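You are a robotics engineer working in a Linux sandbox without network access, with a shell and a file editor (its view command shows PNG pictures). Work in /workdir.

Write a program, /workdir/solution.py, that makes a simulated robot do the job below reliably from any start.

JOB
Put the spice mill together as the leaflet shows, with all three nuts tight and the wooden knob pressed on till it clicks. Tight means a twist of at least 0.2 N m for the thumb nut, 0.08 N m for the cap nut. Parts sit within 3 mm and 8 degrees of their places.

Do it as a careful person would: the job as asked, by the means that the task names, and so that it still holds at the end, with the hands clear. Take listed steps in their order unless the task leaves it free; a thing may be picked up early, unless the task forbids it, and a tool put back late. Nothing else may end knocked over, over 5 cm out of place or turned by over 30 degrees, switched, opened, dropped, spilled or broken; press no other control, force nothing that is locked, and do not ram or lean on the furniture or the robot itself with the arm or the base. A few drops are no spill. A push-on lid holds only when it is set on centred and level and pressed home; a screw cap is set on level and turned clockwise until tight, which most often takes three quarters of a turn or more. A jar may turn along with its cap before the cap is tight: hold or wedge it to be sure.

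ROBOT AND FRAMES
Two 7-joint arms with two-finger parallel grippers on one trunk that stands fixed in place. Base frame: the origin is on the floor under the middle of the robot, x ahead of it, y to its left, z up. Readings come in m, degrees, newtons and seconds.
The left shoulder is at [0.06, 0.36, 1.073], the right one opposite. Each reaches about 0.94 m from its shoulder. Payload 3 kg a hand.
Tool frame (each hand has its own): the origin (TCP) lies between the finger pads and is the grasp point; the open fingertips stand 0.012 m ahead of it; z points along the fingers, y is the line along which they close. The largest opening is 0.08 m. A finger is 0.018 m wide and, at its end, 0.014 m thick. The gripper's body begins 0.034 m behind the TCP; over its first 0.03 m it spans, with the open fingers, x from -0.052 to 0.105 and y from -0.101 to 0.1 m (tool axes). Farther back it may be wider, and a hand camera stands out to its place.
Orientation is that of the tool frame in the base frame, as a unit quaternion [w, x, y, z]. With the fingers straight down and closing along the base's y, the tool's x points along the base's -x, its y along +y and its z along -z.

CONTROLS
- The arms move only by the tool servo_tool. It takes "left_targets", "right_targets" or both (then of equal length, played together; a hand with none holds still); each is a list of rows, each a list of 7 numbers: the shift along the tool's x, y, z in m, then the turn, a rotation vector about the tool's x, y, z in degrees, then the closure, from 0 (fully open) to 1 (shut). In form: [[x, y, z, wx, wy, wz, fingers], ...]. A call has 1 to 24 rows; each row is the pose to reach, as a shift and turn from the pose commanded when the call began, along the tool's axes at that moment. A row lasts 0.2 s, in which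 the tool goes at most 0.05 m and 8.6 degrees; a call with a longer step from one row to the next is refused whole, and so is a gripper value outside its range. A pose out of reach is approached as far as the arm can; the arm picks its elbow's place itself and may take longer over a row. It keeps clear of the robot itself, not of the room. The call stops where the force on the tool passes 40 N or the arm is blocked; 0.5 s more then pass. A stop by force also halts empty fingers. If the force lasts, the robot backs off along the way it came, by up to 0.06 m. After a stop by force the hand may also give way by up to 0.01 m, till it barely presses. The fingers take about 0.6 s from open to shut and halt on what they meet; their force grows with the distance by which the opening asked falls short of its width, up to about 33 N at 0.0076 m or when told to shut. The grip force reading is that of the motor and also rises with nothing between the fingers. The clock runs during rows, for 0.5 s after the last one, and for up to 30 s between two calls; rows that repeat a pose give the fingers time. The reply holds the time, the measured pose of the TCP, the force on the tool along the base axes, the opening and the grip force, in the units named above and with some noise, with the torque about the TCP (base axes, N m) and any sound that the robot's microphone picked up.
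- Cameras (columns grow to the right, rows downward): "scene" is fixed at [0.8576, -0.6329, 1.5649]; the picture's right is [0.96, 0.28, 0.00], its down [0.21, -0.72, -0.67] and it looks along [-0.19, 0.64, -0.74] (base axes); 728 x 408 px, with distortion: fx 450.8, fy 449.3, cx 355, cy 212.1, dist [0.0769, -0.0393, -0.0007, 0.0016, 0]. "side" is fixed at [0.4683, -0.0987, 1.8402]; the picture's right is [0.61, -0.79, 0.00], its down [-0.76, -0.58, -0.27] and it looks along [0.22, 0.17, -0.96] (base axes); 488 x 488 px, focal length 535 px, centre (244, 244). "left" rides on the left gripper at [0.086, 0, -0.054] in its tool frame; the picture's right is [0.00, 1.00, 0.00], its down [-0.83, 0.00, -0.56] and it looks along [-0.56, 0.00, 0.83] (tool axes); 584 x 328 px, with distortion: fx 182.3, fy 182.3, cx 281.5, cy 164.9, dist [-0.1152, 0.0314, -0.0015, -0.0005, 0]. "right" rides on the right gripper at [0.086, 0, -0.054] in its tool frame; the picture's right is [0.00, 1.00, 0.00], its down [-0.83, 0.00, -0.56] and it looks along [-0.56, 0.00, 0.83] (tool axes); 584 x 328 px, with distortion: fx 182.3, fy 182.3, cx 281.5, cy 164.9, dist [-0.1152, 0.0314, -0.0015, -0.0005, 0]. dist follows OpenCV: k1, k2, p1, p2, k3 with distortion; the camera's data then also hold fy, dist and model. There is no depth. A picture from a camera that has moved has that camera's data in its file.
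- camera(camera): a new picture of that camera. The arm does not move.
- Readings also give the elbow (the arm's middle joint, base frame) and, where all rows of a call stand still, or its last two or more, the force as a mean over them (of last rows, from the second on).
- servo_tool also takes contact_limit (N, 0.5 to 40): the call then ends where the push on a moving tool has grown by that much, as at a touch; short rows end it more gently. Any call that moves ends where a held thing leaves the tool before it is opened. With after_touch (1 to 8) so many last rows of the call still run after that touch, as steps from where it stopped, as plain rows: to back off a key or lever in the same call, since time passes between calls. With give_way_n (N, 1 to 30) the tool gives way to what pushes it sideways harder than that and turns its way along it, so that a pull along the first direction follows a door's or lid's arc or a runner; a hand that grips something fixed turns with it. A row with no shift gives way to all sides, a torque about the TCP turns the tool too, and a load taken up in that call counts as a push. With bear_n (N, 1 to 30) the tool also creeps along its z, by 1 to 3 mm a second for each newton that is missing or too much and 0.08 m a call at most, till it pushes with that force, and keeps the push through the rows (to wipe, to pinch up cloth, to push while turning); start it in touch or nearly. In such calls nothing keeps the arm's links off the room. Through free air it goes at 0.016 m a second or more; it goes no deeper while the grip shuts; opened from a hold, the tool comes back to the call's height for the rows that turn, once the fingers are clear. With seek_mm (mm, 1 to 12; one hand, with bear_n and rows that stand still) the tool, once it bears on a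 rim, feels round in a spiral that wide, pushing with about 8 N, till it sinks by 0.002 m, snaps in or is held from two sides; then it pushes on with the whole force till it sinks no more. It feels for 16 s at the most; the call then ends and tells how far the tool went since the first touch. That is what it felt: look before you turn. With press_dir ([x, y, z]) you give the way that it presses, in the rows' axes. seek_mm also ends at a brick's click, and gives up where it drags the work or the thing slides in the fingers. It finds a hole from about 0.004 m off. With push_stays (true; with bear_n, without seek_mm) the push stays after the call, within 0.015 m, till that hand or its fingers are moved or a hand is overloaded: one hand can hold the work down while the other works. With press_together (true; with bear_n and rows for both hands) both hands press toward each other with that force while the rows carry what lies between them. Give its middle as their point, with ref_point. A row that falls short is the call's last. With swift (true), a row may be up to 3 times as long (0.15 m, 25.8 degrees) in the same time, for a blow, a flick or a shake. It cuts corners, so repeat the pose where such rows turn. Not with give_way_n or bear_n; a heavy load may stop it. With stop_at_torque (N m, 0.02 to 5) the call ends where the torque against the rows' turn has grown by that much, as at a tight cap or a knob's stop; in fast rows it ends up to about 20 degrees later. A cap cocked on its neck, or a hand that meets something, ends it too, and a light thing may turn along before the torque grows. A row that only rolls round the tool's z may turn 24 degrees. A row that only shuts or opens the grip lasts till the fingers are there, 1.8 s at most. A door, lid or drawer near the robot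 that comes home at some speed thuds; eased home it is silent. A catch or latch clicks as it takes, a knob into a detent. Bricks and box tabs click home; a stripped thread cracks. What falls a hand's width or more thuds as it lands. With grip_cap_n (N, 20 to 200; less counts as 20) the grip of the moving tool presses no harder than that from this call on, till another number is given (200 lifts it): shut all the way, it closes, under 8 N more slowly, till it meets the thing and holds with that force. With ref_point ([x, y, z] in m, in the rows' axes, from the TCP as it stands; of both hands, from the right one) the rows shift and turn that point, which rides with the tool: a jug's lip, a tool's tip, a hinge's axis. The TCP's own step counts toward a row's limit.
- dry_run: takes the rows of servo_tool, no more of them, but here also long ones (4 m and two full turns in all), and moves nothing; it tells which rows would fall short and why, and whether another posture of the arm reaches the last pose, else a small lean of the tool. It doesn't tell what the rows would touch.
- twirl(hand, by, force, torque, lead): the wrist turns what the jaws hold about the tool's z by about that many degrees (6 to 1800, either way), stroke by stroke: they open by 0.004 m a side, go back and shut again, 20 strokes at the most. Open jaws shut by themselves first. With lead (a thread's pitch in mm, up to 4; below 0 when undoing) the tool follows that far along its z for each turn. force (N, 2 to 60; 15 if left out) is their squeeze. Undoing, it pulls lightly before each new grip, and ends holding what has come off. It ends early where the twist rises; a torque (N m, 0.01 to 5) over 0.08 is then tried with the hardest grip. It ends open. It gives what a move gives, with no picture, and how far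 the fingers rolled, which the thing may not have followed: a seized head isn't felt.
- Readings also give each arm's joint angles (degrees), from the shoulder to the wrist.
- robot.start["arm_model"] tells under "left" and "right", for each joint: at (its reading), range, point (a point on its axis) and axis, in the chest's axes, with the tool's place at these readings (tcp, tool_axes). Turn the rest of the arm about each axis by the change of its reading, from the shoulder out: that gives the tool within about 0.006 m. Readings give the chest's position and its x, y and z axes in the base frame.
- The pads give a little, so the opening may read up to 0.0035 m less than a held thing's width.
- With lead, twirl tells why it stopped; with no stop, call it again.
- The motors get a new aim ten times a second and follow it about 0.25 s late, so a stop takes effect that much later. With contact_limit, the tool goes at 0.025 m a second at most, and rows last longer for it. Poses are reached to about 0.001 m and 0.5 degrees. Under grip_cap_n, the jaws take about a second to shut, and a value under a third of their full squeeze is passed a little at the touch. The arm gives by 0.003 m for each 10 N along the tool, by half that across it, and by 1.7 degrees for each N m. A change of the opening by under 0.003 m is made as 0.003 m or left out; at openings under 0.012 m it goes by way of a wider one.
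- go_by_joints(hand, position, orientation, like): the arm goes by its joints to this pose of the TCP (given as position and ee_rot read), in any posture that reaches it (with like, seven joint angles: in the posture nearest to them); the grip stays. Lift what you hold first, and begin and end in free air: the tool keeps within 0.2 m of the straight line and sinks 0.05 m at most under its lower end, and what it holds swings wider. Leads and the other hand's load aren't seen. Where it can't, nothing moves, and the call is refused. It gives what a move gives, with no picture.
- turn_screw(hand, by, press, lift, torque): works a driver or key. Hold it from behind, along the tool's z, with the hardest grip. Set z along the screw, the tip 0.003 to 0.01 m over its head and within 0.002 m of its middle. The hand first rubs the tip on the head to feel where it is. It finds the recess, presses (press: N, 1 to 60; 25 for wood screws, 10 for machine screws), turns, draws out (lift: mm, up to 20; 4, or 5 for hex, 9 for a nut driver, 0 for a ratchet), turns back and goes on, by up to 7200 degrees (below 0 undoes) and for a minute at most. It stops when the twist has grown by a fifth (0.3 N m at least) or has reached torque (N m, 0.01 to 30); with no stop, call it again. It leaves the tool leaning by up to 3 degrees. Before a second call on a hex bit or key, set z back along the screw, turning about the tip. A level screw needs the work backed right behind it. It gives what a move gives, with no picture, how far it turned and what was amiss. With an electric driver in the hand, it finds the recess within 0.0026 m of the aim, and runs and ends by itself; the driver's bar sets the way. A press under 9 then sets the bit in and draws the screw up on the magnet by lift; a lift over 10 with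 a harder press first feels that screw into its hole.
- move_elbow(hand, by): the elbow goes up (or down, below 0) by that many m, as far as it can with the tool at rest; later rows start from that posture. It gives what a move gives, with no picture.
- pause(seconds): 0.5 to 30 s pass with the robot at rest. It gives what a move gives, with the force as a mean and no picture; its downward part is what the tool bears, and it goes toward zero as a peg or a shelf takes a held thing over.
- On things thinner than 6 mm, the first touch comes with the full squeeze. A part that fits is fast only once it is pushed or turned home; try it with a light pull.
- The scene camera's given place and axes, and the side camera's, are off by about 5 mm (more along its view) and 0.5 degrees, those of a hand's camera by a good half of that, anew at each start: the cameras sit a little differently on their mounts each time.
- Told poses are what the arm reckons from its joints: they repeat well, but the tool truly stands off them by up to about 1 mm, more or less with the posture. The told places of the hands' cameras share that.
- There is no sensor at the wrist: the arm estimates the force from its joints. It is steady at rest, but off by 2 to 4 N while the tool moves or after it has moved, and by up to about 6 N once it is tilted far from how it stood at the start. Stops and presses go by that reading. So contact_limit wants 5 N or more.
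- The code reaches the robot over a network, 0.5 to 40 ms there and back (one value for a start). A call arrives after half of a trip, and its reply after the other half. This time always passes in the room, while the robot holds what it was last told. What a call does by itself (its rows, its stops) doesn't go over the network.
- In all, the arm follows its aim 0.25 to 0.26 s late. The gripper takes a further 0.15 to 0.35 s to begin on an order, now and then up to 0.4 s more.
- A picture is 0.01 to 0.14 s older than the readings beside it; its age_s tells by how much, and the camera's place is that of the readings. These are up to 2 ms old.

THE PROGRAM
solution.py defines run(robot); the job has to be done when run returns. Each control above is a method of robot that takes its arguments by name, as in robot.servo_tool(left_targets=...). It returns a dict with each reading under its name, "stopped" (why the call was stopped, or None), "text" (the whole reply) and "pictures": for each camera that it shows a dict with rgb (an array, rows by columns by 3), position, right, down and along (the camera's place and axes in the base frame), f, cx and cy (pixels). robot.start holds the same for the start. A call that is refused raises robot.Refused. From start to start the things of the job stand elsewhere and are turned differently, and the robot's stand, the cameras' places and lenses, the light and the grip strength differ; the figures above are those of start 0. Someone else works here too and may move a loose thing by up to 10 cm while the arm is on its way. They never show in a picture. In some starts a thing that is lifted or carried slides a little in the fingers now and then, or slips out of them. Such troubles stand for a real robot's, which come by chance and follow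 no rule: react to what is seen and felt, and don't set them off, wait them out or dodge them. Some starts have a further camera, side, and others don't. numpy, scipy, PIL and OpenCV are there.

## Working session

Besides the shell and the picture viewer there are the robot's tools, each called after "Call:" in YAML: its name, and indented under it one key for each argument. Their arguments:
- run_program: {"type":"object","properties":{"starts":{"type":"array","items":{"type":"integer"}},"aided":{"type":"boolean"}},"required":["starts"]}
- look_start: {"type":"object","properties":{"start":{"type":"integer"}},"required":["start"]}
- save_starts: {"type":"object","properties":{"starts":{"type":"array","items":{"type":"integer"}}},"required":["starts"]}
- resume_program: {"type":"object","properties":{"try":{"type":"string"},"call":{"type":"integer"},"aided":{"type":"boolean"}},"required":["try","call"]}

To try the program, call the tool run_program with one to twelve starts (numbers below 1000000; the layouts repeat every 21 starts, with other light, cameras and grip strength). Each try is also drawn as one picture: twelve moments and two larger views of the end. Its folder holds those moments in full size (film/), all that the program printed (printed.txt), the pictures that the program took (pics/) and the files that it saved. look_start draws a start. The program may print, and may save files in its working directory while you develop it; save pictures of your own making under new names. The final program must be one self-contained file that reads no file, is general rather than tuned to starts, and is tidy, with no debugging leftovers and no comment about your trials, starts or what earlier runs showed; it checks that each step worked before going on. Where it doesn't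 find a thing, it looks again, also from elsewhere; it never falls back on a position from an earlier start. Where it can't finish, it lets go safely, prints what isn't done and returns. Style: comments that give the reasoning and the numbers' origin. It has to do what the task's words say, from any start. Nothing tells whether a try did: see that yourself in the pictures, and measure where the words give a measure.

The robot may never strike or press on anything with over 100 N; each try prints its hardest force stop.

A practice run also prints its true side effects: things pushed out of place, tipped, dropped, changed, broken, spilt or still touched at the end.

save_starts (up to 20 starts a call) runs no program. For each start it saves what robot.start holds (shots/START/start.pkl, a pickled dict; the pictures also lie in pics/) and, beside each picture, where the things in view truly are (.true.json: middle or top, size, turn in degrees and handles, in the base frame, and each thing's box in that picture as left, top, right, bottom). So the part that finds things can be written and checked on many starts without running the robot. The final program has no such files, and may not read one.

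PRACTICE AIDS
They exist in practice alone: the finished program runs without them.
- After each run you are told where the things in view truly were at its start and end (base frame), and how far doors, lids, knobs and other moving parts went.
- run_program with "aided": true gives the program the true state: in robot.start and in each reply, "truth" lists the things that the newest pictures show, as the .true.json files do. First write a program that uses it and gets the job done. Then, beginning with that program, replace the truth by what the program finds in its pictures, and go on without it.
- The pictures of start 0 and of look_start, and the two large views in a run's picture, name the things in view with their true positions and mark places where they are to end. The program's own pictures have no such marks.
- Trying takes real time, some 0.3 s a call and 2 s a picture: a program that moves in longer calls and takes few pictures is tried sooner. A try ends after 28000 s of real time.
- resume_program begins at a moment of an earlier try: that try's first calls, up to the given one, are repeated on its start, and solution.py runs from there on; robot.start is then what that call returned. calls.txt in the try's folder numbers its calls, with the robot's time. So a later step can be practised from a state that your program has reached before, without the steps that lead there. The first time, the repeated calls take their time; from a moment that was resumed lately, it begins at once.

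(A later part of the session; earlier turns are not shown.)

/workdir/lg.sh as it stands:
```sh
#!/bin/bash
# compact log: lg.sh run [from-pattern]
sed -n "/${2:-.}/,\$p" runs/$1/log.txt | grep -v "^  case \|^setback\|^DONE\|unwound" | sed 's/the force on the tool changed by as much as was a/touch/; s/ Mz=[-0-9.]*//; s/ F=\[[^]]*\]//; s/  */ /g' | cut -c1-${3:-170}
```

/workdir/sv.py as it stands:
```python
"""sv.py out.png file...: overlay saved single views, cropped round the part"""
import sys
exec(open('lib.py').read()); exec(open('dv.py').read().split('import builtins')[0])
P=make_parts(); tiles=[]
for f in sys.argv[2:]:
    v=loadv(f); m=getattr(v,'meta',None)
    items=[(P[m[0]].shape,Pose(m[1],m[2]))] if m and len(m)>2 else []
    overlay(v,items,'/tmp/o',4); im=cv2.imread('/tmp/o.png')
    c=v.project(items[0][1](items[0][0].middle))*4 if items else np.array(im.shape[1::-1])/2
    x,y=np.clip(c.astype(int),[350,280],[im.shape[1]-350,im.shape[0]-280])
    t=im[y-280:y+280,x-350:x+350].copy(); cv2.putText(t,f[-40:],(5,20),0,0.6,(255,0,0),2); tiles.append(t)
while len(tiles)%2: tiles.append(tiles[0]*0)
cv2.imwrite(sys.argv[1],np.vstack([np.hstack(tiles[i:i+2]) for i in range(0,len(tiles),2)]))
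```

Call:
run_program:
  starts: [129,145,138,147,148,149,150,151,152,153,154,155]
  aided: true

```text
start 129: the program ran to its end; ended at 1604 s after 1539 calls; force stops 0; side effects: none; picture: runs/040_start129/film.png
truly, at the start (base frame, m): mill case middle [0.743, 0.07, 0.82], turned -105.0 degrees; spice drawer middle [0.69, 0.24, 0.761], turned -88.0 degrees; mill shaft middle [0.858, 0.214, 0.813], turned -84.0 degrees; cone burr middle [0.739, 0.315, 0.752], turned -69.0 degrees; ring burr middle [0.621, 0.35, 0.75], turned -125.0 degrees; brass hopper middle [0.844, 0.392, 0.761], turned -109.0 degrees; iron bridge middle [0.881, -0.144, 0.745], turned -89.0 degrees; bronze bush middle [0.831, -0.064, 0.75], turned -103.0 degrees; spacer ring middle [0.782, -0.083, 0.746], turned -78.0 degrees; crank arm middle [0.684, -0.118, 0.753], turned -74.0 degrees; thumb nut middle [0.799, -0.246, 0.748], turned -104.0 degrees; thumb nut middle [0.741, -0.211, 0.748], turned -112.0 degrees; cap nut middle [0.783, -0.297, 0.751], turned -72.0 degrees; wooden knob middle [0.606, -0.109, 0.757], turned -52.0 degrees
truly, at the end (base frame, m): mill case middle [0.743, 0.07, 0.82], turned -105.0 degrees; spice drawer middle [0.72, 0.076, 0.775], turned -105.0 degrees; mill shaft middle [0.777, 0.078, 0.852], turned -64.0 degrees; cone burr middle [0.754, 0.07, 0.837], turned -64.0 degrees; ring burr middle [0.742, 0.071, 0.846], turned 129.0 degrees; brass hopper middle [0.844, 0.392, 0.761], turned -109.0 degrees; iron bridge middle [0.881, -0.144, 0.745], turned -89.0 degrees; bronze bush middle [0.831, -0.064, 0.75], turned -103.0 degrees; spacer ring middle [0.782, -0.083, 0.746], turned -78.0 degrees; crank arm middle [0.684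, -0.118, 0.753], turned -74.0 degrees; thumb nut middle [0.799, -0.246, 0.748], turned -104.0 degrees; thumb nut middle [0.741, -0.211, 0.748], turned -112.0 degrees; cap nut middle [0.783, -0.297, 0.751], turned -72.0 degrees; wooden knob middle [0.606, -0.109, 0.757], turned -52.0 degrees; star knob middle [0.67, 0.695, 0.751], turned -90.0 degrees
not done: mount the ring; mount the hopper; mount the bridge; mount the bush; mount the thumb nut; mount the second thumb nut; tighten the second thumb nut; tighten the thumb nut; mount the spacer; mount the crank; mount the cap nut; tighten the cap nut; set the knob on; press the knob home; turn th | mishaps 12

start 145: the program ran to its end; ended at 1613 s after 792 calls; force stops 0; side effects: none; picture: runs/040_start145/film.png
truly, at the start (base frame, m): mill case middle [0.793, 0.077, 0.82], turned -60.0 degrees; spice drawer middle [0.705, 0.232, 0.761], turned -89.0 degrees; mill shaft middle [0.83, 0.222, 0.813], turned -88.0 degrees; cone burr middle [0.793, 0.285, 0.752], turned -82.0 degrees; ring burr middle [0.691, 0.317, 0.75], turned -123.0 degrees; brass hopper middle [0.939, 0.329, 0.761], turned -64.0 degrees; iron bridge middle [0.83, -0.116, 0.745], turned -97.0 degrees; bronze bush middle [0.732, -0.053, 0.75], turned -96.0 degrees; spacer ring middle [0.762, -0.181, 0.746], turned -89.0 degrees; crank arm middle [0.643, -0.096, 0.753], turned -84.0 degrees; thumb nut middle [0.713, -0.108, 0.748], turned -84.0 degrees; thumb nut middle [0.765, -0.266, 0.748], turned -62.0 degrees; cap nut middle [0.78, -0.317, 0.751], turned -113.0 degrees; wooden knob middle [0.591, -0.236, 0.757], turned -66.0 degrees; shaft holder middle [0.83, 0.222, 0.753], turned -88.0 degrees
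truly, at the end (base frame, m): mill case middle [0.758, 0.087, 0.82], turned -60.0 degrees; spice drawer middle [0.737, 0.076, 0.775], turned -60.0 degrees; mill shaft middle [0.758, 0.088, 0.866], turned -61.0 degrees; cone burr middle [0.758, 0.088, 0.836], turned 63.0 degrees; ring burr middle [0.758, 0.087, 0.834], turned -120.0 degrees; brass hopper middle [0.758, 0.088, 0.858], turned -67.0 degrees; iron bridge middle [0.757, 0.088, 0.885], turned -61.0 degrees; bronze bush middle [0.758, 0.087, 0.89], turned -76.0 degrees; spacer ring middle [0.758, 0.087, 0.906], turned -56.0 degrees; crank arm middle [0.778, 0.051, 0.924], turned -61.0 degrees; thumb nut middle [0.782, 0.044, 0.897], turned -97.0 degrees; thumb nut middle [0.733, 0.131, 0.897], turned -31.0 degrees; cap nut middle [0.758, 0.088, 0.933], turned -29.0 degrees; wooden knob middle [0.799, 0.013, 0.937], turned -76.0 degrees; star knob middle [0.67, 0.695, 0.751], turned -90.0 degrees
the spice mill is put together | mishaps 1

start 138: the program ran to its end; ended at 1698 s after 852 calls; force stops 0; side effects: none; picture: runs/040_start138/film.png
truly, at the start (base frame, m): mill case middle [0.758, 0.096, 0.82], turned -81.0 degrees; spice drawer middle [0.68, 0.249, 0.761], turned -93.0 degrees; mill shaft middle [0.807, 0.235, 0.813], turned -112.0 degrees; cone burr middle [0.754, 0.332, 0.752], turned -117.0 degrees; ring burr middle [0.688, 0.324, 0.75], turned -88.0 degrees; brass hopper middle [0.837, 0.358, 0.761], turned -87.0 degrees; iron bridge middle [0.829, -0.134, 0.745], turned -96.0 degrees; bronze bush middle [0.874, -0.036, 0.75], turned -125.0 degrees; spacer ring middle [0.707, -0.038, 0.746], turned -114.0 degrees; crank arm middle [0.613, -0.043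, 0.753], turned -80.0 degrees; thumb nut middle [0.716, -0.226, 0.748], turned -71.0 degrees; thumb nut middle [0.798, -0.294, 0.748], turned -125.0 degrees; cap nut middle [0.782, -0.239, 0.751], turned -59.0 degrees; wooden knob middle [0.627, -0.163, 0.757], turned -73.0 degrees
truly, at the end (base frame, m): mill case middle [0.758, 0.096, 0.82], turned -81.0 degrees; spice drawer middle [0.734, 0.093, 0.775], turned -81.0 degrees; mill shaft middle [0.758, 0.096, 0.866], turned -141.0 degrees; cone burr middle [0.758, 0.096, 0.836], turned 157.0 degrees; ring burr middle [0.758, 0.096, 0.834], turned -141.0 degrees; brass hopper middle [0.758, 0.095, 0.858], turned -96.0 degrees; iron bridge middle [0.758, 0.095, 0.885], turned -82.0 degrees; bronze bush middle [0.758, 0.095, 0.89], turned 176.0 degrees; spacer ring middle [0.758, 0.095, 0.906], turned -100.0 degrees; crank arm middle [0.765, 0.054, 0.924], turned -82.0 degrees; thumb nut middle [0.765, 0.046, 0.897], turned -65.0 degrees; thumb nut middle [0.75, 0.145, 0.897], turned -111.0 degrees; cap nut middle [0.759, 0.096, 0.933], turned -32.0 degrees; wooden knob middle [0.771, 0.011, 0.937], turned -69.0 degrees; star knob middle [0.67, 0.695, 0.751], turned -90.0 degrees; shaft holder middle [0.807, 0.233, 0.753], turned -112.0 degrees
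the spice mill is put together | mishaps 1

start 147: the program ran to its end; ended at 1429 s after 657 calls; force stops 0; side effects: none; picture: runs/040_start147/film.png
truly, at the start (base frame, m): mill case middle [0.765, 0.087, 0.82], turned -102.0 degrees; spice drawer middle [0.656, 0.23, 0.761], turned -90.0 degrees; mill shaft middle [0.779, 0.236, 0.813], turned -80.0 degrees; cone burr middle [0.688, 0.297, 0.752], turned -55.0 degrees; ring burr middle [0.688, 0.372, 0.75], turned -98.0 degrees; brass hopper middle [0.918, 0.339, 0.761], turned -116.0 degrees; iron bridge middle [0.839, -0.101, 0.745], turned -103.0 degrees; bronze bush middle [0.666, -0.091, 0.75], turned -62.0 degrees; spacer ring middle [0.76, -0.121, 0.746], turned -114.0 degrees; crank arm middle [0.63, -0.004, 0.753], turned -90.0 degrees; thumb nut middle [0.715, -0.176, 0.748], turned -83.0 degrees; thumb nut middle [0.772, -0.304, 0.748], turned -67.0 degrees; cap nut middle [0.745, -0.24, 0.751], turned -75.0 degrees; wooden knob middle [0.597, -0.163, 0.757], turned -93.0 degrees; shaft holder middle [0.779, 0.236, 0.753], turned -80.0 degrees
truly, at the end (base frame, m): mill case middle [0.765, 0.087, 0.82], turned -102.0 degrees; spice drawer middle [0.742, 0.091, 0.775], turned -102.0 degrees; mill shaft middle [0.765, 0.087, 0.866], turned -164.0 degrees; cone burr middle [0.765, 0.087, 0.836], turned -163.0 degrees; ring burr middle [0.765, 0.087, 0.834], turned -162.0 degrees; brass hopper middle [0.766, 0.087, 0.858], turned -128.0 degrees; iron bridge middle [0.766, 0.086, 0.885], turned -102.0 degrees; bronze bush middle [0.765, 0.086, 0.89], turned -56.0 degrees; spacer ring middle [0.765, 0.086, 0.906], turned -69.0 degrees; crank arm middle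 [0.755, 0.046, 0.924], turned -103.0 degrees; thumb nut middle [0.754, 0.038, 0.897], turned -97.0 degrees; thumb nut middle [0.776, 0.135, 0.897], turned -18.0 degrees; cap nut middle [0.765, 0.086, 0.933], turned -59.0 degrees; wooden knob middle [0.745, 0.004, 0.937], turned -76.0 degrees; shaft holder middle [0.779, 0.236, 0.753], turned -80.0 degrees; star knob middle [0.67, 0.695, 0.751], turned -90.0 degrees
the spice mill is put together | mishaps 0

start 148: the program ran to its end; ended at 1472 s after 683 calls; force stops 0; side effects: none; picture: runs/040_start148/film.png
truly, at the start (base frame, m): mill case middle [0.764, 0.073, 0.82], turned -93.0 degrees; spice drawer middle [0.676, 0.277, 0.761], turned -107.0 degrees; mill shaft middle [0.868, 0.247, 0.813], turned -111.0 degrees; cone burr middle [0.784, 0.292, 0.752], turned -77.0 degrees; ring burr middle [0.694, 0.388, 0.75], turned -95.0 degrees; brass hopper middle [0.914, 0.366, 0.761], turned -108.0 degrees; iron bridge middle [0.817, -0.124, 0.745], turned -89.0 degrees; bronze bush middle [0.714, -0.088, 0.75], turned -99.0 degrees; spacer ring middle [0.764, -0.091, 0.746], turned -94.0 degrees; crank arm middle [0.635, 0.02, 0.753], turned -79.0 degrees; thumb nut middle [0.72, -0.203, 0.748], turned -61.0 degrees; thumb nut middle [0.871, -0.332, 0.748], turned -69.0 degrees; cap nut middle [0.794, -0.272, 0.751], turned -79.0 degrees; wooden knob middle [0.783, -0.222, 0.757], turned -109.0 degrees
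truly, at the end (base frame, m): mill case middle [0.764, 0.073, 0.82], turned -93.0 degrees; spice drawer middle [0.74, 0.074, 0.775], turned -93.0 degrees; mill shaft middle [0.764, 0.073, 0.866], turned -94.0 degrees; cone burr middle [0.764, 0.073, 0.836], turned -94.0 degrees; ring burr middle [0.764, 0.073, 0.834], turned -153.0 degrees; brass hopper middle [0.764, 0.072, 0.858], turned -130.0 degrees; iron bridge middle [0.764, 0.073, 0.885], turned -93.0 degrees; bronze bush middle [0.764, 0.073, 0.89], turned -106.0 degrees; spacer ring middle [0.764, 0.073, 0.906], turned -121.0 degrees; crank arm middle [0.761, 0.032, 0.924], turned -94.0 degrees; thumb nut middle [0.761, 0.023, 0.897], turned -68.0 degrees; thumb nut middle [0.766, 0.123, 0.897], turned -67.0 degrees; cap nut middle [0.764, 0.073, 0.933], turned 9.0 degrees; wooden knob middle [0.758, -0.012, 0.937], turned -93.0 degrees; star knob middle [0.67, 0.695, 0.751], turned -90.0 degrees
the spice mill is put together | mishaps 0

start 149: the program ran to its end; ended at 1417 s after 647 calls; force stops 0; side effects: none; picture: runs/040_start149/film.png
truly, at the start (base frame, m): mill case middle [0.784, 0.086, 0.82], turned -116.0 degrees; spice drawer middle [0.65, 0.25, 0.761], turned -97.0 degrees; mill shaft middle [0.797, 0.249, 0.813], turned -100.0 degrees; cone burr middle [0.765, 0.325, 0.752], turned -93.0 degrees; ring burr middle [0.611, 0.336, 0.75], turned -82.0 degrees; brass hopper middle [0.85, 0.395, 0.761], turned -74.0 degrees; iron bridge middle [0.836, -0.162, 0.745], turned -103.0 degrees; bronze bush middle [0.816, -0.058, 0.75], turned -84.0 degrees; spacer ring middle [0.675, -0.166, 0.746], turned -114.0 degrees; crank arm middle [0.604, -0.069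, 0.753], turned -61.0 degrees; thumb nut middle [0.711, -0.24, 0.748], turned -96.0 degrees; thumb nut middle [0.738, -0.306, 0.748], turned -114.0 degrees; cap nut middle [0.905, -0.232, 0.751], turned -96.0 degrees; wooden knob middle [0.616, -0.157, 0.757], turned -61.0 degrees; shaft holder middle [0.797, 0.249, 0.753], turned -100.0 degrees
truly, at the end (base frame, m): mill case middle [0.784, 0.085, 0.82], turned -116.0 degrees; spice drawer middle [0.762, 0.095, 0.775], turned -116.0 degrees; mill shaft middle [0.784, 0.085, 0.866], turned -116.0 degrees; cone burr middle [0.784, 0.085, 0.836], turned -115.0 degrees; ring burr middle [0.784, 0.086, 0.834], turned -176.0 degrees; brass hopper middle [0.784, 0.085, 0.858], turned -98.0 degrees; iron bridge middle [0.784, 0.085, 0.885], turned -116.0 degrees; bronze bush middle [0.784, 0.085, 0.89], turned -101.0 degrees; spacer ring middle [0.783, 0.084, 0.906], turned -56.0 degrees; crank arm middle [0.766, 0.047, 0.924], turned -115.0 degrees; thumb nut middle [0.762, 0.04, 0.897], turned -104.0 degrees; thumb nut middle [0.805, 0.131, 0.897], turned -67.0 degrees; cap nut middle [0.784, 0.085, 0.933], turned -84.0 degrees; wooden knob middle [0.747, 0.008, 0.937], turned -38.0 degrees; shaft holder middle [0.797, 0.25, 0.753], turned -100.0 degrees; star knob middle [0.67, 0.695, 0.751], turned -90.0 degrees
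the spice mill is put together | mishaps 0

start 150: the program ran to its end; ended at 1485 s after 698 calls; force stops 0; side effects: none; picture: runs/040_start150/film.png
truly, at the start (base frame, m): mill case middle [0.743, 0.07, 0.82], turned -105.0 degrees; spice drawer middle [0.69, 0.24, 0.761], turned -88.0 degrees; mill shaft middle [0.858, 0.214, 0.813], turned -84.0 degrees; cone burr middle [0.739, 0.315, 0.752], turned -69.0 degrees; ring burr middle [0.621, 0.35, 0.75], turned -125.0 degrees; brass hopper middle [0.844, 0.392, 0.761], turned -109.0 degrees; iron bridge middle [0.881, -0.144, 0.745], turned -89.0 degrees; bronze bush middle [0.831, -0.064, 0.75], turned -103.0 degrees; spacer ring middle [0.782, -0.083, 0.746], turned -78.0 degrees; crank arm middle [0.684, -0.118, 0.753], turned -74.0 degrees; thumb nut middle [0.799, -0.246, 0.748], turned -104.0 degrees; thumb nut middle [0.741, -0.211, 0.748], turned -112.0 degrees; cap nut middle [0.783, -0.297, 0.751], turned -72.0 degrees; wooden knob middle [0.606, -0.109, 0.757], turned -52.0 degrees
truly, at the end (base frame, m): mill case middle [0.743, 0.07, 0.82], turned -105.0 degrees; spice drawer middle [0.72, 0.076, 0.775], turned -105.0 degrees; mill shaft middle [0.743, 0.071, 0.866], turned -106.0 degrees; cone burr middle [0.743, 0.07, 0.836], turned -167.0 degrees; ring burr middle [0.743, 0.071, 0.834], turned 135.0 degrees; brass hopper middle [0.743, 0.07, 0.858], turned -132.0 degrees; iron bridge middle [0.744, 0.071, 0.885], turned -105.0 degrees; bronze bush middle [0.744, 0.07, 0.89], turned -93.0 degrees; spacer ring middle [0.744, 0.07, 0.906], turned -113.0 degrees; crank arm middle [0.733, 0.03, 0.924], turned -106.0 degrees; thumb nut middle [0.73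, 0.022, 0.897], turned -72.0 degrees; thumb nut middle [0.756, 0.119, 0.897], turned -66.0 degrees; cap nut middle [0.744, 0.07, 0.933], turned -54.0 degrees; wooden knob middle [0.721, -0.012, 0.937], turned -48.0 degrees; star knob middle [0.67, 0.695, 0.751], turned -90.0 degrees
the spice mill is put together | mishaps 0

start 151: the program ran to its end; ended at 1499 s after 697 calls; force stops 0; side effects: none; picture: runs/040_start151/film.png
truly, at the start (base frame, m): mill case middle [0.781, 0.046, 0.82], turned -77.0 degrees; spice drawer middle [0.625, 0.243, 0.761], turned -98.0 degrees; mill shaft middle [0.783, 0.222, 0.813], turned -73.0 degrees; cone burr middle [0.743, 0.308, 0.752], turned -103.0 degrees; ring burr middle [0.636, 0.344, 0.75], turned -124.0 degrees; brass hopper middle [0.904, 0.304, 0.761], turned -94.0 degrees; iron bridge middle [0.837, -0.152, 0.745], turned -76.0 degrees; bronze bush middle [0.756, -0.101, 0.75], turned -107.0 degrees; spacer ring middle [0.761, -0.155, 0.746], turned -105.0 degrees; crank arm middle [0.661, -0.038, 0.753], turned -79.0 degrees; thumb nut middle [0.777, -0.223, 0.748], turned -108.0 degrees; thumb nut middle [0.813, -0.312, 0.748], turned -85.0 degrees; cap nut middle [0.899, -0.299, 0.751], turned -82.0 degrees; wooden knob middle [0.714, -0.3, 0.757], turned -122.0 degrees; shaft holder middle [0.783, 0.222, 0.753], turned -73.0 degrees
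truly, at the end (base frame, m): mill case middle [0.757, 0.05, 0.82], turned -77.0 degrees; spice drawer middle [0.734, 0.045, 0.775], turned -77.0 degrees; mill shaft middle [0.757, 0.051, 0.866], turned -78.0 degrees; cone burr middle [0.757, 0.05, 0.836], turned -137.0 degrees; ring burr middle [0.757, 0.051, 0.834], turned 163.0 degrees; brass hopper middle [0.757, 0.051, 0.858], turned -114.0 degrees; iron bridge middle [0.757, 0.051, 0.885], turned 103.0 degrees; bronze bush middle [0.758, 0.05, 0.89], turned -121.0 degrees; spacer ring middle [0.758, 0.05, 0.906], turned -71.0 degrees; crank arm middle [0.766, 0.009, 0.924], turned -79.0 degrees; thumb nut middle [0.768, 0.002, 0.897], turned -80.0 degrees; thumb nut middle [0.745, 0.099, 0.897], turned -58.0 degrees; cap nut middle [0.758, 0.051, 0.933], turned -27.0 degrees; wooden knob middle [0.775, -0.033, 0.937], turned -100.0 degrees; shaft holder middle [0.783, 0.223, 0.753], turned -73.0 degrees; star knob middle [0.67, 0.695, 0.751], turned -90.0 degrees
the spice mill is put together | mishaps 0

start 152: the program ran to its end; ended at 1546 s after 1065 calls; force stops 0; side effects: none; picture: runs/040_start152/film.png
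truly, at the start (base frame, m): mill case middle [0.753, 0.057, 0.82], turned -62.0 degrees; spice drawer middle [0.71, 0.221, 0.761], turned -78.0 degrees; mill shaft middle [0.82, 0.206, 0.813], turned -84.0 degrees; cone burr middle [0.786, 0.339, 0.752], turned -98.0 degrees; ring burr middle [0.687, 0.362, 0.75], turned -66.0 degrees; brass hopper middle [0.923, 0.3, 0.761], turned -82.0 degrees; iron bridge middle [0.824, -0.135, 0.745], turned -97.0 degrees; bronze bush middle [0.698, -0.092, 0.75], turned -70.0 degrees; spacer ring middle [0.761, -0.154, 0.746], turned -90.0 degrees; crank arm middle [0.593, -0.068, 0.753], turned -84.0 degrees; thumb nut middle [0.725, -0.216, 0.748], turned -115.0 degrees; thumb nut middle [0.779, -0.279, 0.748], turned -67.0 degrees; cap nut middle [0.727, -0.298, 0.751], turned -105.0 degrees; wooden knob middle [0.661, -0.181, 0.757], turned -62.0 degrees
truly, at the end (base frame, m): mill case middle [0.745, 0.059, 0.82], turned -62.0 degrees; spice drawer middle [0.724, 0.048, 0.775], turned -62.0 degrees; mill shaft middle [0.745, 0.059, 0.866], turned -100.0 degrees; cone burr middle [0.745, 0.059, 0.836], turned -102.0 degrees; ring burr middle [0.745, 0.06, 0.834], turned -122.0 degrees; brass hopper middle [0.745, 0.06, 0.858], turned -73.0 degrees; iron bridge middle [0.745, 0.059, 0.885], turned -62.0 degrees; spacer ring middle [0.745, 0.059, 0.906], turned -74.0 degrees; crank arm middle [0.737, 0.016, 0.918], turned -100.0 degrees; thumb nut middle [0.768, 0.015, 0.897], turned -99.0 degrees; thumb nut middle [0.722, 0.104, 0.897], turned -58.0 degrees; cap nut middle [0.745, 0.058, 0.939], turned -67.0 degrees; wooden knob middle [0.661, -0.181, 0.757], turned -62.0 degrees; star knob middle [0.67, 0.695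, 0.751], turned -90.0 degrees
not done: mount the cap nut; tighten the cap nut; set the knob on; press the knob home; turn the crank along the bridge | mishaps 9

start 153: the program ran to its end; ended at 1668 s after 881 calls; force stops 0; side effects: none; picture: runs/040_start153/film.png
truly, at the start (base frame, m): mill case middle [0.777, 0.089, 0.82], turned -90.0 degrees; spice drawer middle [0.662, 0.221, 0.761], turned -85.0 degrees; mill shaft middle [0.776, 0.228, 0.813], turned -83.0 degrees; cone burr middle [0.758, 0.311, 0.752], turned -67.0 degrees; ring burr middle [0.709, 0.404, 0.75], turned -92.0 degrees; brass hopper middle [0.9, 0.318, 0.761], turned -89.0 degrees; iron bridge middle [0.857, -0.1, 0.745], turned -103.0 degrees; bronze bush middle [0.786, -0.108, 0.75], turned -94.0 degrees; spacer ring middle [0.731, -0.034, 0.746], turned -121.0 degrees; crank arm middle [0.708, -0.131, 0.753], turned -101.0 degrees; thumb nut middle [0.792, -0.202, 0.748], turned -110.0 degrees; thumb nut middle [0.857, -0.308, 0.748], turned -66.0 degrees; cap nut middle [0.717, -0.232, 0.751], turned -94.0 degrees; wooden knob middle [0.779, -0.283, 0.757], turned -108.0 degrees; shaft holder middle [0.776, 0.228, 0.753], turned -83.0 degrees
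truly, at the end (base frame, m): mill case middle [0.777, 0.089, 0.82], turned -89.0 degrees; spice drawer middle [0.753, 0.088, 0.775], turned -89.0 degrees; mill shaft middle [0.776, 0.09, 0.866], turned 151.0 degrees; cone burr middle [0.776, 0.09, 0.836], turned -150.0 degrees; ring burr middle [0.777, 0.089, 0.834], turned -149.0 degrees; brass hopper middle [0.778, 0.089, 0.858], turned -109.0 degrees; iron bridge middle [0.777, 0.089, 0.885], turned -89.0 degrees; bronze bush middle [0.776, 0.09, 0.89], turned -74.0 degrees; spacer ring middle [0.776, 0.09, 0.906], turned -112.0 degrees; crank arm middle [0.778, 0.048, 0.924], turned -87.0 degrees; thumb nut middle [0.777, 0.039, 0.897], turned -107.0 degrees; thumb nut middle [0.776, 0.139, 0.897], turned -22.0 degrees; cap nut middle [0.776, 0.09, 0.933], turned -111.0 degrees; wooden knob middle [0.78, 0.005, 0.937], turned -77.0 degrees; shaft holder middle [0.777, 0.227, 0.753], turned -83.0 degrees; star knob middle [0.67, 0.695, 0.751], turned -90.0 degrees
the spice mill is put together | mishaps 3

start 154: the program ran to its end; ended at 1639 s after 823 calls; force stops 0; side effects: none; picture: runs/040_start154/film.png
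truly, at the start (base frame, m): mill case middle [0.804, 0.091, 0.82], turned -88.0 degrees; spice drawer middle [0.648, 0.158, 0.761], turned -100.0 degrees; mill shaft middle [0.811, 0.232, 0.813], turned -64.0 degrees; cone burr middle [0.741, 0.319, 0.752], turned -102.0 degrees; ring burr middle [0.689, 0.374, 0.75], turned -90.0 degrees; brass hopper middle [0.841, 0.363, 0.761], turned -89.0 degrees; iron bridge middle [0.848, -0.106, 0.745], turned -94.0 degrees; bronze bush middle [0.784, -0.06, 0.75], turned -78.0 degrees; spacer ring middle [0.686, -0.107, 0.746], turned -117.0 degrees; crank arm middle [0.622, -0.004, 0.753], turned -70.0 degrees; thumb nut middle [0.789, -0.205, 0.748], turned -108.0 degrees; thumb nut middle [0.825, -0.329, 0.748], turned -62.0 degrees; cap nut middle [0.777, -0.273, 0.751], turned -110.0 degrees; wooden knob middle [0.677, -0.219, 0.757], turned -120.0 degrees; shaft holder middle [0.811, 0.232, 0.753], turned -64.0 degrees
truly, at the end (base frame, m): mill case middle [0.785, 0.092, 0.82], turned -91.0 degrees; spice drawer middle [0.762, 0.093, 0.775], turned -91.0 degrees; mill shaft middle [0.785, 0.093, 0.866], turned -90.0 degrees; cone burr middle [0.785, 0.093, 0.836], turned -153.0 degrees; ring burr middle [0.785, 0.093, 0.834], turned -151.0 degrees; brass hopper middle [0.786, 0.093, 0.858], turned -110.0 degrees; iron bridge middle [0.786, 0.092, 0.885], turned 89.0 degrees; bronze bush middle [0.785, 0.093, 0.89], turned -105.0 degrees; spacer ring middle [0.785, 0.093, 0.906], turned -85.0 degrees; crank arm middle [0.785, 0.051, 0.924], turned -91.0 degrees; thumb nut middle [0.784, 0.042, 0.897], turned -129.0 degrees; thumb nut middle [0.786, 0.142, 0.897], turned -66.0 degrees; cap nut middle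 [0.785, 0.093, 0.933], turned -48.0 degrees; wooden knob middle [0.784, 0.007, 0.937], turned -90.0 degrees; star knob middle [0.67, 0.695, 0.751], turned -90.0 degrees; shaft holder middle [0.811, 0.232, 0.753], turned -64.0 degrees
the spice mill is put together | mishaps 0

start 155: the program ran to its end; ended at 1432 s after 676 calls; force stops 0; side effects: none; picture: runs/040_start155/film.png
truly, at the start (base frame, m): mill case middle [0.751, 0.073, 0.82], turned -98.0 degrees; spice drawer middle [0.623, 0.218, 0.761], turned -96.0 degrees; mill shaft middle [0.792, 0.242, 0.813], turned -67.0 degrees; cone burr middle [0.772, 0.356, 0.752], turned -71.0 degrees; ring burr middle [0.653, 0.362, 0.75], turned -61.0 degrees; brass hopper middle [0.88, 0.366, 0.761], turned -111.0 degrees; iron bridge middle [0.822, -0.152, 0.745], turned -78.0 degrees; bronze bush middle [0.641, 0.056, 0.75], turned -74.0 degrees; spacer ring middle [0.74, -0.092, 0.746], turned -68.0 degrees; crank arm middle [0.612, -0.132, 0.753], turned -123.0 degrees; thumb nut middle [0.737, -0.208, 0.748], turned -69.0 degrees; thumb nut middle [0.702, -0.287, 0.748], turned -73.0 degrees; cap nut middle [0.799, -0.249, 0.751], turned -88.0 degrees; wooden knob middle [0.665, -0.215, 0.757], turned -103.0 degrees; shaft holder middle [0.792, 0.242, 0.753], turned -67.0 degrees
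truly, at the end (base frame, m): mill case middle [0.751, 0.073, 0.82], turned -98.0 degrees; spice drawer middle [0.727, 0.076, 0.775], turned -98.0 degrees; mill shaft middle [0.751, 0.073, 0.866], turned -98.0 degrees; cone burr middle [0.751, 0.073, 0.836], turned -157.0 degrees; ring burr middle [0.75, 0.074, 0.834], turned -158.0 degrees; brass hopper middle [0.751, 0.073, 0.858], turned -135.0 degrees; iron bridge middle [0.751, 0.073, 0.885], turned -97.0 degrees; bronze bush middle [0.751, 0.073, 0.89], turned -83.0 degrees; spacer ring middle [0.751, 0.073, 0.906], turned -77.0 degrees; crank arm middle [0.745, 0.031, 0.924], turned -98.0 degrees; thumb nut middle [0.744, 0.024, 0.897], turned -39.0 degrees; thumb nut middle [0.757, 0.123, 0.897], turned -84.0 degrees; cap nut middle [0.751, 0.073, 0.933], turned -63.0 degrees; wooden knob middle [0.739, -0.012, 0.937], turned -91.0 degrees; shaft holder middle [0.792, 0.242, 0.753], turned -67.0 degrees; star knob middle [0.67, 0.695, 0.751], turned -90.0 degrees
the spice mill is put together | mishaps 0
```

```bash
cd /workdir && ./lg.sh 040_start129 "plan shaft" 190 | grep -v "^ found" | head -75
```

```text
plan shaft at [857.5 214.5 747. ] yaw 5.9 lean 0.0: left cost 0.7 tilt 35->35 wind 26->15 goal [742.8 70.9 800.5] yaw -4.6 lean 0.0 t=137
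 #34 confirm shaft moved [ 0.9 -0.1] 0.0 lean 0 q 0.75
 #35 confirm shaft moved [1.3 0.2] 0.0 lean 0 q 0.76
 #36 confirm shaft moved [0.4 0. ] 0.0 lean 0 q 0.73
 grasped t=158 p=[860. 214.5 847.1] w=9.2 g=33.0 9.4
 #38 sight shaft moved [ 0.5 -0.6 0. ] 0.0 q 0.72 | slid [-0.4 -0.7 -4.6] q 0.75 w=9.0
 shaft yaw -40.18 0.64
 insert t=172 p=[742.7 70.4 920.2] w=9.0 g=32.2 touch shaft 19.6 [0. 0. 0.] 0
 gauge t=180 p=[703.7 80.5 924.3] w=9.0 g=32.5 touch 0.2
 insert t=187 p=[742.6 70. 920.2] w=9.0 g=33.1 touch shaft 19.4 [0. 0. 0.] 0
 insert t=191 p=[743.4 70.6 920.1] w=9.0 g=33.1 touch shaft 19.3 [0.78 0.45 0. ] 0
 insert t=196 p=[741.8 71.2 920.2] w=9.0 g=33.1 touch shaft 19.4 [0. 0.9 0. ] 0
 insert t=201 p=[741.4 70.4 920.4] w=9.0 g=32.9 touch shaft 19.6 [-0.78 0.45 0. ] 0
 insert t=206 p=[741.7 68.9 920.2] w=9.0 g=33.4 touch shaft 19.4 [-0.78 -0.45 0. ] 0
 insert t=211 p=[742.6 69.3 920.3] w=9.0 g=33.0 touch shaft 19.5 [-0. -0.9 0. ] 0
 insert t=216 p=[743.4 69.8 920.2] w=9.0 g=32.8 touch shaft 19.4 [ 0.78 -0.45 0. ] 0
 insert t=221 p=[743.9 70.8 920. ] w=9.0 g=32.7 touch shaft 19.2 [1.56 0.9 0. ] 0
 insert t=225 p=[743.7 71.9 920.1] w=9.0 g=33.4 touch shaft 19.3 [0.9 1.56 0. ] 0
 insert t=230 p=[742.6 71.5 920.2] w=9.0 g=33.1 touch shaft 19.4 [0. 1.8 0. ] 0
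 insert t=235 p=[742. 71.4 920.1] w=9.0 g=33.0 touch shaft 19.3 [-0.9 1.56 0. ] 0
 insert t=240 p=[741. 71.8 920.2] w=9.0 g=32.9 touch shaft 19.4 [-1.56 0.9 0. ] 0
 insert t=245 p=[741.4 70.3 920.1] w=9.0 g=33.1 touch shaft 19.3 [-1.8 0. 0. ] 0
 insert t=250 p=[740.5 70.1 920.2] w=9.0 g=32.9 touch shaft 19.4 [-1.56 -0.9 0. ] 0
 insert t=255 p=[741.8 69.6 920.1] w=9.0 g=33.2 touch shaft 19.3 [-0.9 -1.56 0. ] 0
 insert t=260 p=[742. 68.6 920.1] w=9.0 g=33.1 touch shaft 19.3 [-0. -1.8 0. ] 0
 insert t=265 p=[743.5 68.8 920. ] w=9.0 g=33.0 touch shaft 19.2 [ 0.9 -1.56 0. ] 0
 insert t=270 p=[744.1 68.8 920.2] w=9.0 g=32.8 touch shaft 19.4 [ 1.56 -0.9 0. ] 0
 insert t=275 p=[743.6 70.2 920.2] w=9.0 g=33.0 touch shaft 19.4 [ 1.8 -0. 0. ] 0
 insert t=279 p=[745.2 71.8 920. ] w=9.0 g=33.1 touch shaft 19.2 [2.34 1.35 0. ] 0
 insert t=284 p=[744.7 72.1 919.9] w=9.0 g=32.6 touch shaft 19.1 [1.74 2.07 0. ] 0
 insert t=289 p=[743.1 72.9 920.1] w=9.0 g=32.9 touch shaft 19.3 [0.92 2.54 0. ] 0
 insert t=294 p=[742.5 73.1 920.1] w=9.0 g=33.1 touch shaft 19.3 [0. 2.7 0. ] 0
 insert t=298 p=[741.7 72.6 920. ] w=9.0 g=32.9 touch shaft 19.2 [-0.92 2.54 0. ] 0
 insert t=303 p=[740.9 72.2 919.9] w=9.0 g=32.8 touch shaft 19.1 [-1.74 2.07 0. ] 0
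 insert t=308 p=[740.5 71.6 920. ] w=9.2 g=33.1 touch shaft 19.2 [-2.34 1.35 0. ] 0
 insert t=313 p=[739.8 71.2 919.6] w=9.2 g=32.9 touch shaft 18.8 [-2.66 0.47 0. ] 0
 insert t=320 p=[739.7 70.3 902.5] w=9.2 g=33.2 touch shaft 1.7 [-2.66 -0.47 0. ] 0
 #72 inspect shaft high 3.4 lean 0 q 0.26
MISHAP Mishap('the shaft is not down on its place') ['t=326 p=[618.6 65.7 918.4] w=15.1 g=0.1 ']
#74 survey t=366 cpu=27 {'shaft': (738, 69, 801, 8)}
 #91 inspect shaft high 2.5 lean 0 q 0.51
MISHAP Mishap('not found: shaft') ['t=380 p=[623.3 35.4 919.7] w=80.1 g=0.2 ']
 unwind t=385 p=[622.7 35.5 964.6] w=80.1 g=0.0 [100.7, 46.5, -69.0, 123.5, 12.6, 13.4, -126.1]
#95 survey t=422 cpu=37 {'shaft': (738, 69, 801, 8)}
 unwind t=437 p=[449.1 140.5 858.5] w=80.1 g=0.1 [-57.9, 34.6, 74.7, 150.6, -135.3, 28.9, -69.8]
 unwind t=448 p=[524.7 225.5 859.8] w=80.1 g=0.0 [151.2, -24.5, -134.9, 157.0, 13.4, -32.5, -209.8]
 #114 examined shaft 0.00 None
 unwind t=457 p=[549.8 90.1 859.2] w=80.1 g=0.0 [5.2, 23.5, 17.8, 123.9, -139.5, 5.8, -46.3]
 #119 inspect shaft high 3.4 lean 0 q 0.34
MISHAP Mishap('not found: shaft') ['t=467 p=[617.5 66.1 917.8] w=80.1 g=0.1 ']
#121 survey t=504 cpu=50 {'shaft': (738, 69, 801, 8)}
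 #138 inspect shaft high 2.9 lean 0 q 0.52
 truth shaft [738. 69. 801.] tilt 8 | in case [ 2.3 -4.6 61. ] 14
plan cone at [738.6 315.2 740. ] yaw 19.0 lean 0.0: left cost 3.8 tilt 42->42 wind 54->-10 goal [742.6 69.7 830. ] yaw -44.7 lean 0.0 t=516
 unwind t=518 p=[624. 33.5 919.2] w=42.0 g=0.2 [90.1, 41.9, -60.1, 122.4, -19.7, 10.1, -98.5]
 #143 confirm cone moved [ 0.5 -1.7] -25.5 lean 0 q 0.91
plan cone at [739.1 313.5 740. ] yaw -6.5 lean 0.0: left cost 3.4 tilt 42->42 wind 29->-10 goal [742.6 69.7 830. ] yaw -44.7 lean 0.0 t=526
 #145 confirm cone moved [-0.1 0.3] -4.9 lean 0 q 0.82
 #146 confirm cone moved [-0.1 0.2] 0.0 lean 0 q 0.79
 #147 confirm cone moved [ 0. -0.1] 0.0 lean 0 q 0.78
 grasped t=537 p=[733.4 311.3 761.5] w=24.3 g=33.2 25.5
 #149 sight cone moved [ 0.2 -0.8 0. ] 10.4 q 0.91 | slid [ 0.2 -0.8 0. ] q 0.91 w=24.3
 insert t=555 p=[733.6 73. 884.1] w=24.0 g=33.0 touch cone 38.62 [0. 0. 0.] 0
 insert t=559 p=[735.5 73.2 887. ] w=23.6 g=33.3 touch cone 41.52 [0.78 0.45 0. ] 0
 insert t=563 p=[737. 73.5 889.4] w=22.8 g=33.1 touch cone 43.92 [0. 0.9 0. ] 0
MISHAP Mishap('the cone was lost, or the arm fell short') ['t=569 p=[735.7 73.9 853.3] w=0.0 g=24.4 touch ']
 truth cone [753. 63. 818.] tilt 47 | in case [ 4.2 11.5 78. ] 19
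#155 survey t=608 cpu=63 {'shaft': (775, 65, 807, 50), 'cone': (753, 64, 818, 48)}
 #158 inspect cone high -0.2 lean 0 q 0.54
 unwind t=629 p=[826.5 415.7 819.8] w=80.1 g=0.0 [6.0, 70.3, -33.5, 50.8, -121.0, -33.2, -38.4]
 !! left <genexpr><play<<genexpr><move<follow<go t=631 p=[ 773.3 412.4 1001.2] w=80.1 g=0.1 {'left hand out of reach, approached as far as the arm can': 'row 9 (row 9: joint 5, 6 at its end 
 #172 examined cone 0.33 [872.1 364.8 740. ] yaw 27.1 lean 0.0[err [119.1 300.8 -85. ] tilt 48]
 unwind t=650 p=[ 518.4 -159.2 819.8] w=80.1 g=0.1 [-11.9, 24.4, 30.0, 132.8, -158.8, 12.9, -34.3]
 unwind t=661 p=[565.5 -77.7 819.4] w=80.1 g=0.0 [8.9, 30.7, 15.5, 118.8, -142.3, 8.8, -43.4]
 #177 examined cone 0.31 [ 595.1 -110.5 754.3] yaw 158.4 lean 100.0[err [-146.9 -178.8 -84.8] tilt 48]
```

```bash
cd /workdir && ./lg.sh 040_start152 "plan crank" 190 | grep -v "^ found [^c]\|found case" | tail -n +1 | awk '/plan cap/{f=1} f' | head -60; ./lg.sh 040_start152 . 190 | grep MISHAP | cut -c1-150
```

```text
plan cap nut at [ 727.2 -297.3 740. ] yaw 0.0 lean 0.0: right cost 0.5 tilt 35->35 wind -30->8 goal [744.7 60. 928. ] yaw 37.7 lean 0.0 t=1114
 #194 confirm cap nut moved [-0.2 0.6] 0.0 lean 0 q 0.93
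 #195 confirm cap nut moved [-0.1 -0.1] 0.0 lean 0 q 0.86
 #196 confirm cap nut moved [-0.3 -0.4] 0.0 lean 0 q 0.81
 grasped t=1130 p=[ 726.2 -297.3 759.3] w=25.6 g=39.8 26.2
 #198 sight cap nut moved [0.3 0.8 0. ] 0.0 q 0.89 | slid [1.1 1.2 2. ] q 0.90 w=25.6
 insert t=1143 p=[744.5 59.5 947.4] w=25.6 g=39.5 cap nut 6.1 [0. 0. 0.] 0
 #202 inspect cap nut high 0.7 lean 0 q 0.35
MISHAP Mishap('the cap nut is not down on its place') ['t=1149 p=[620.7 46.1 990.2] w=31.7 g=0.1 ']
 unwind t=1168 p=[ 611.5 427.9 1090.6] w=79.6 g=0.1 [77.6, 15.9, -90.1, 114.2, 17.0, 66.9, -129.7]
#206 survey t=1186 cpu=93 {'crank': (744, 57, 893, 13)}
 #210 examined cap nut 0.49 [ 940.3 -191.3 753.1] yaw -142.7 lean 90.0[err [ 187. -255.7 -185.9] tilt 1]
 found cap nut 0.36 None
 #213 inspect cap nut high 1.8 lean 0 q 0.53
MISHAP Mishap('not found: cap nut') ['t=1212 p=[622.4 78.3 990.1] w=79.8 g=0.1 ']
#215 survey t=1248 cpu=100 {'crank': (744, 57, 893, 13)}
 #219 examined cap nut 0.39 [ 928.5 -196.3 753.1] yaw -23.9 lean 90.0[err [ 193.1 -258.6 -185.9] tilt 1]
 found cap nut 0.36 None
 #222 inspect cap nut high 1.4 lean 0 q 0.35
MISHAP Mishap('not found: cap nut') ['t=1272 p=[621.9 45.8 990.7] w=79.8 g=0.1 ']
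#224 survey t=1307 cpu=107 {'crank': (744, 57, 893, 13)}
 #228 examined cap nut 0.42 [ 941.3 -192.6 753.1] yaw -118.7 lean 90.0[err [ 191.3 -259.8 -185.9] tilt 1]
 found cap nut 0.27 None
 #231 inspect cap nut high 2.1 lean 0 q 0.43
MISHAP Mishap('the cap nut was not found') ['t=1329 p=[621.7 78.2 988.7] w=79.8 g=0.1 ']
 unwind t=1334 p=[ 621.4 79.2 1033.5] w=79.8 g=0.1 [101.1, 44.8, -68.0, 108.4, 7.6, 23.8, -126.4]
#235 survey t=1365 cpu=113 {'crank': (744, 57, 893, 13)}
 #239 examined cap nut 0.44 [ 930.8 -189.1 753.1] yaw -69.6 lean 90.0[err [ 189.5 -256.9 -185.9] tilt 1]
 found cap nut 0.30 [ 930.8 -189.1 753.1] yaw -69.6 lean 90.0[err 309.2 0d tilt 1]
plan cap nut at [ 930.8 -189.1 753.1] yaw -69.6 lean 90.0: None
plan cap nut at [ 930.8 -189.1 753.1] yaw -69.6 lean 90.0: None
MISHAP Mishap('no hand can get at the cap nut') ['t=1379 p=[ 919.5 -186.9 818.2] w=79.8 g=0.0 ']
#244 survey t=1414 cpu=118 {'crank': (744, 57, 893, 13)}
 found cap nut 0.41 [ 932.8 -193.1 753.1] yaw -56.4 lean 90.0[err 313.5 0d tilt 1]
 #249 examined cap nut 0.38 [ 941.8 -193.4 753.1] yaw -113.1 lean 90.0[err [ 192.6 -261.1 -185.9] tilt 1]
 found cap nut 0.25 None
 #252 inspect cap nut high 1.2 lean 0 q 0.42
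MISHAP Mishap('the cap nut was not found') ['t=1435 p=[622.6 78. 990.6] w=79.8 g=0.1 ']
#254 survey t=1470 cpu=124 {'crank': (744, 57, 893, 13)}
 #258 examined cap nut 0.44 [ 943.4 -206.4 753.1] yaw 134.9 lean 90.0[err [ 191. -256.9 -185.9] tilt 1]
 found cap nut 0.30 [ 943.4 -206.4 753.1] yaw 134.9 lean 90.0[err 330.6 0d tilt 1]
plan cap nut at [ 943.4 -206.4 753.1] yaw 134.9 lean 90.0: None
plan cap nut at [ 943.4 -206.4 753.1] yaw 134.9 lean 90.0: None
MISHAP Mishap('no hand can get at the cap nut') ['t=1484 p=[ 891.8 -160.5 804.5] w=79.8 g=0.1 ']
#263 survey t=1519 cpu=129 {'crank': (744, 57, 893, 13)}
 found cap nut 0.40 [ 943.3 -209.1 753.1] yaw 126.1 lean 90.0[err 332.7 0d tilt 1]
 #268 examined cap nut 0.45 [ 942.7 -194.3 753.1] yaw -164.7 lean 90.0[err [ 187.5 -255.1 -185.9] tilt 1]
 found cap nut 0.19 [ 942.7 -194.3 753.1] yaw -164.7 lean 90.0[err 320.5 0d tilt 1]
plan cap nut at [ 942.7 -194.3 753.1] yaw -164.7 lean 90.0: None
plan cap nut at [ 942.7 -194.3 753.1] yaw -164.7 lean 90.0: None
MISHAP Mishap('no hand can get at the cap nut') ['t=1536 p=[ 867.7 -180.7 818.7] w=79.8 g=0.1 ']
not done: mount the cap nut; tighten the cap nut; set the knob on; press the knob home; turn the crank along the bridge
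MISHAP Mishap('the crank is not where it was') ['t=1007 p=[662.5 -56.5 805.6] w=39.7 g=0.1 ']
MISHAP Mishap('the cap nut is not down on its place') ['t=1149 p=[620.7 46.1 990.2] w=31.7 g=0.1 ']
MISHAP Mishap('not found: cap nut') ['t=1212 p=[622.4 78.3 990.1] w=79.8 g=0.1 ']
MISHAP Mishap('not found: cap nut') ['t=1272 p=[621.9 45.8 990.7] w=79.8 g=0.1 ']
MISHAP Mishap('the cap nut was not found') ['t=1329 p=[621.7 78.2 988.7] w=79.8 g=0.1 ']
MISHAP Mishap('no hand can get at the cap nut') ['t=1379 p=[ 919.5 -186.9 818.2] w=79.8 g=0.0 ']
MISHAP Mishap('the cap nut was not found') ['t=1435 p=[622.6 78. 990.6] w=79.8 g=0.1 ']
MISHAP Mishap('no hand can get at the cap nut') ['t=1484 p=[ 891.8 -160.5 804.5] w=79.8 g=0.1 ']
MISHAP Mishap('no hand can get at the cap nut') ['t=1536 p=[ 867.7 -180.7 818.7] w=79.8 g=0.1 ']
```

```bash
cd /workdir && python3 sv.py o.png runs/040_start129/v038_sight_shaft.pkl runs/040_start129/v072_inspect_shaft.pkl "runs/040_start152/v202_inspect_cap nut.pkl" "runs/040_start152/v213_inspect_cap nut.pkl" "runs/040_start152/v222_inspect_cap nut.pkl" "runs/039_start139/v189_inspect_spacer.pkl"; for p in shaft cone ring hopper bridge bush "thumb nut" spacer crank "cap nut" knob; do echo "$p: $(grep -h "inspect $p high" runs/03[3-59]*/log.txt runs/040*/log.txt | sed 's/.* q //' | sort -n | head -14 | tr '\n' ' ')"; done
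```

```text
shaft: 0.11 0.13 0.13 0.13 0.14 0.15 0.16 0.17 0.18 0.21 0.23 0.26 0.26 0.26 
cone: 0.44 0.54 0.61 0.66 0.70 0.70 0.72 0.72 0.72 0.73 0.74 0.74 0.74 0.75 
ring: 0.33 0.38 0.39 0.48 0.49 0.65 0.68 0.85 0.86 0.88 0.88 0.89 0.89 0.90 
hopper: 0.48 0.65 0.65 0.70 0.71 0.71 0.78 0.78 0.80 0.80 0.82 0.82 0.83 0.84 
bridge: 0.79 0.82 0.83 0.84 0.84 0.84 0.85 0.85 0.86 0.87 0.89 0.89 0.89 0.89 
bush: 0.48 0.51 0.59 0.62 0.65 0.67 0.74 0.81 0.81 0.83 0.85 0.86 0.86 0.86 
thumb nut: 0.79 0.82 0.85 0.85 0.86 0.86 0.87 0.88 0.88 0.89 0.90 0.90 0.90 0.90 
spacer: 0.35 0.55 0.67 0.68 0.70 0.72 0.75 0.76 0.78 0.82 0.83 0.84 0.84 0.84 
crank: 0.75 0.78 0.78 0.79 0.80 0.80 0.80 0.81 0.81 0.81 0.82 0.82 0.82 0.83 
cap nut: 0.35 0.35 0.42 0.43 0.53 0.54 0.61 0.68 0.70 0.70 0.70 0.71 0.73 0.75 
knob: 0.06 0.06 0.06 0.07 0.08 0.36 0.36 0.39 0.41 0.59 0.62 0.76 0.77 0.79 
```

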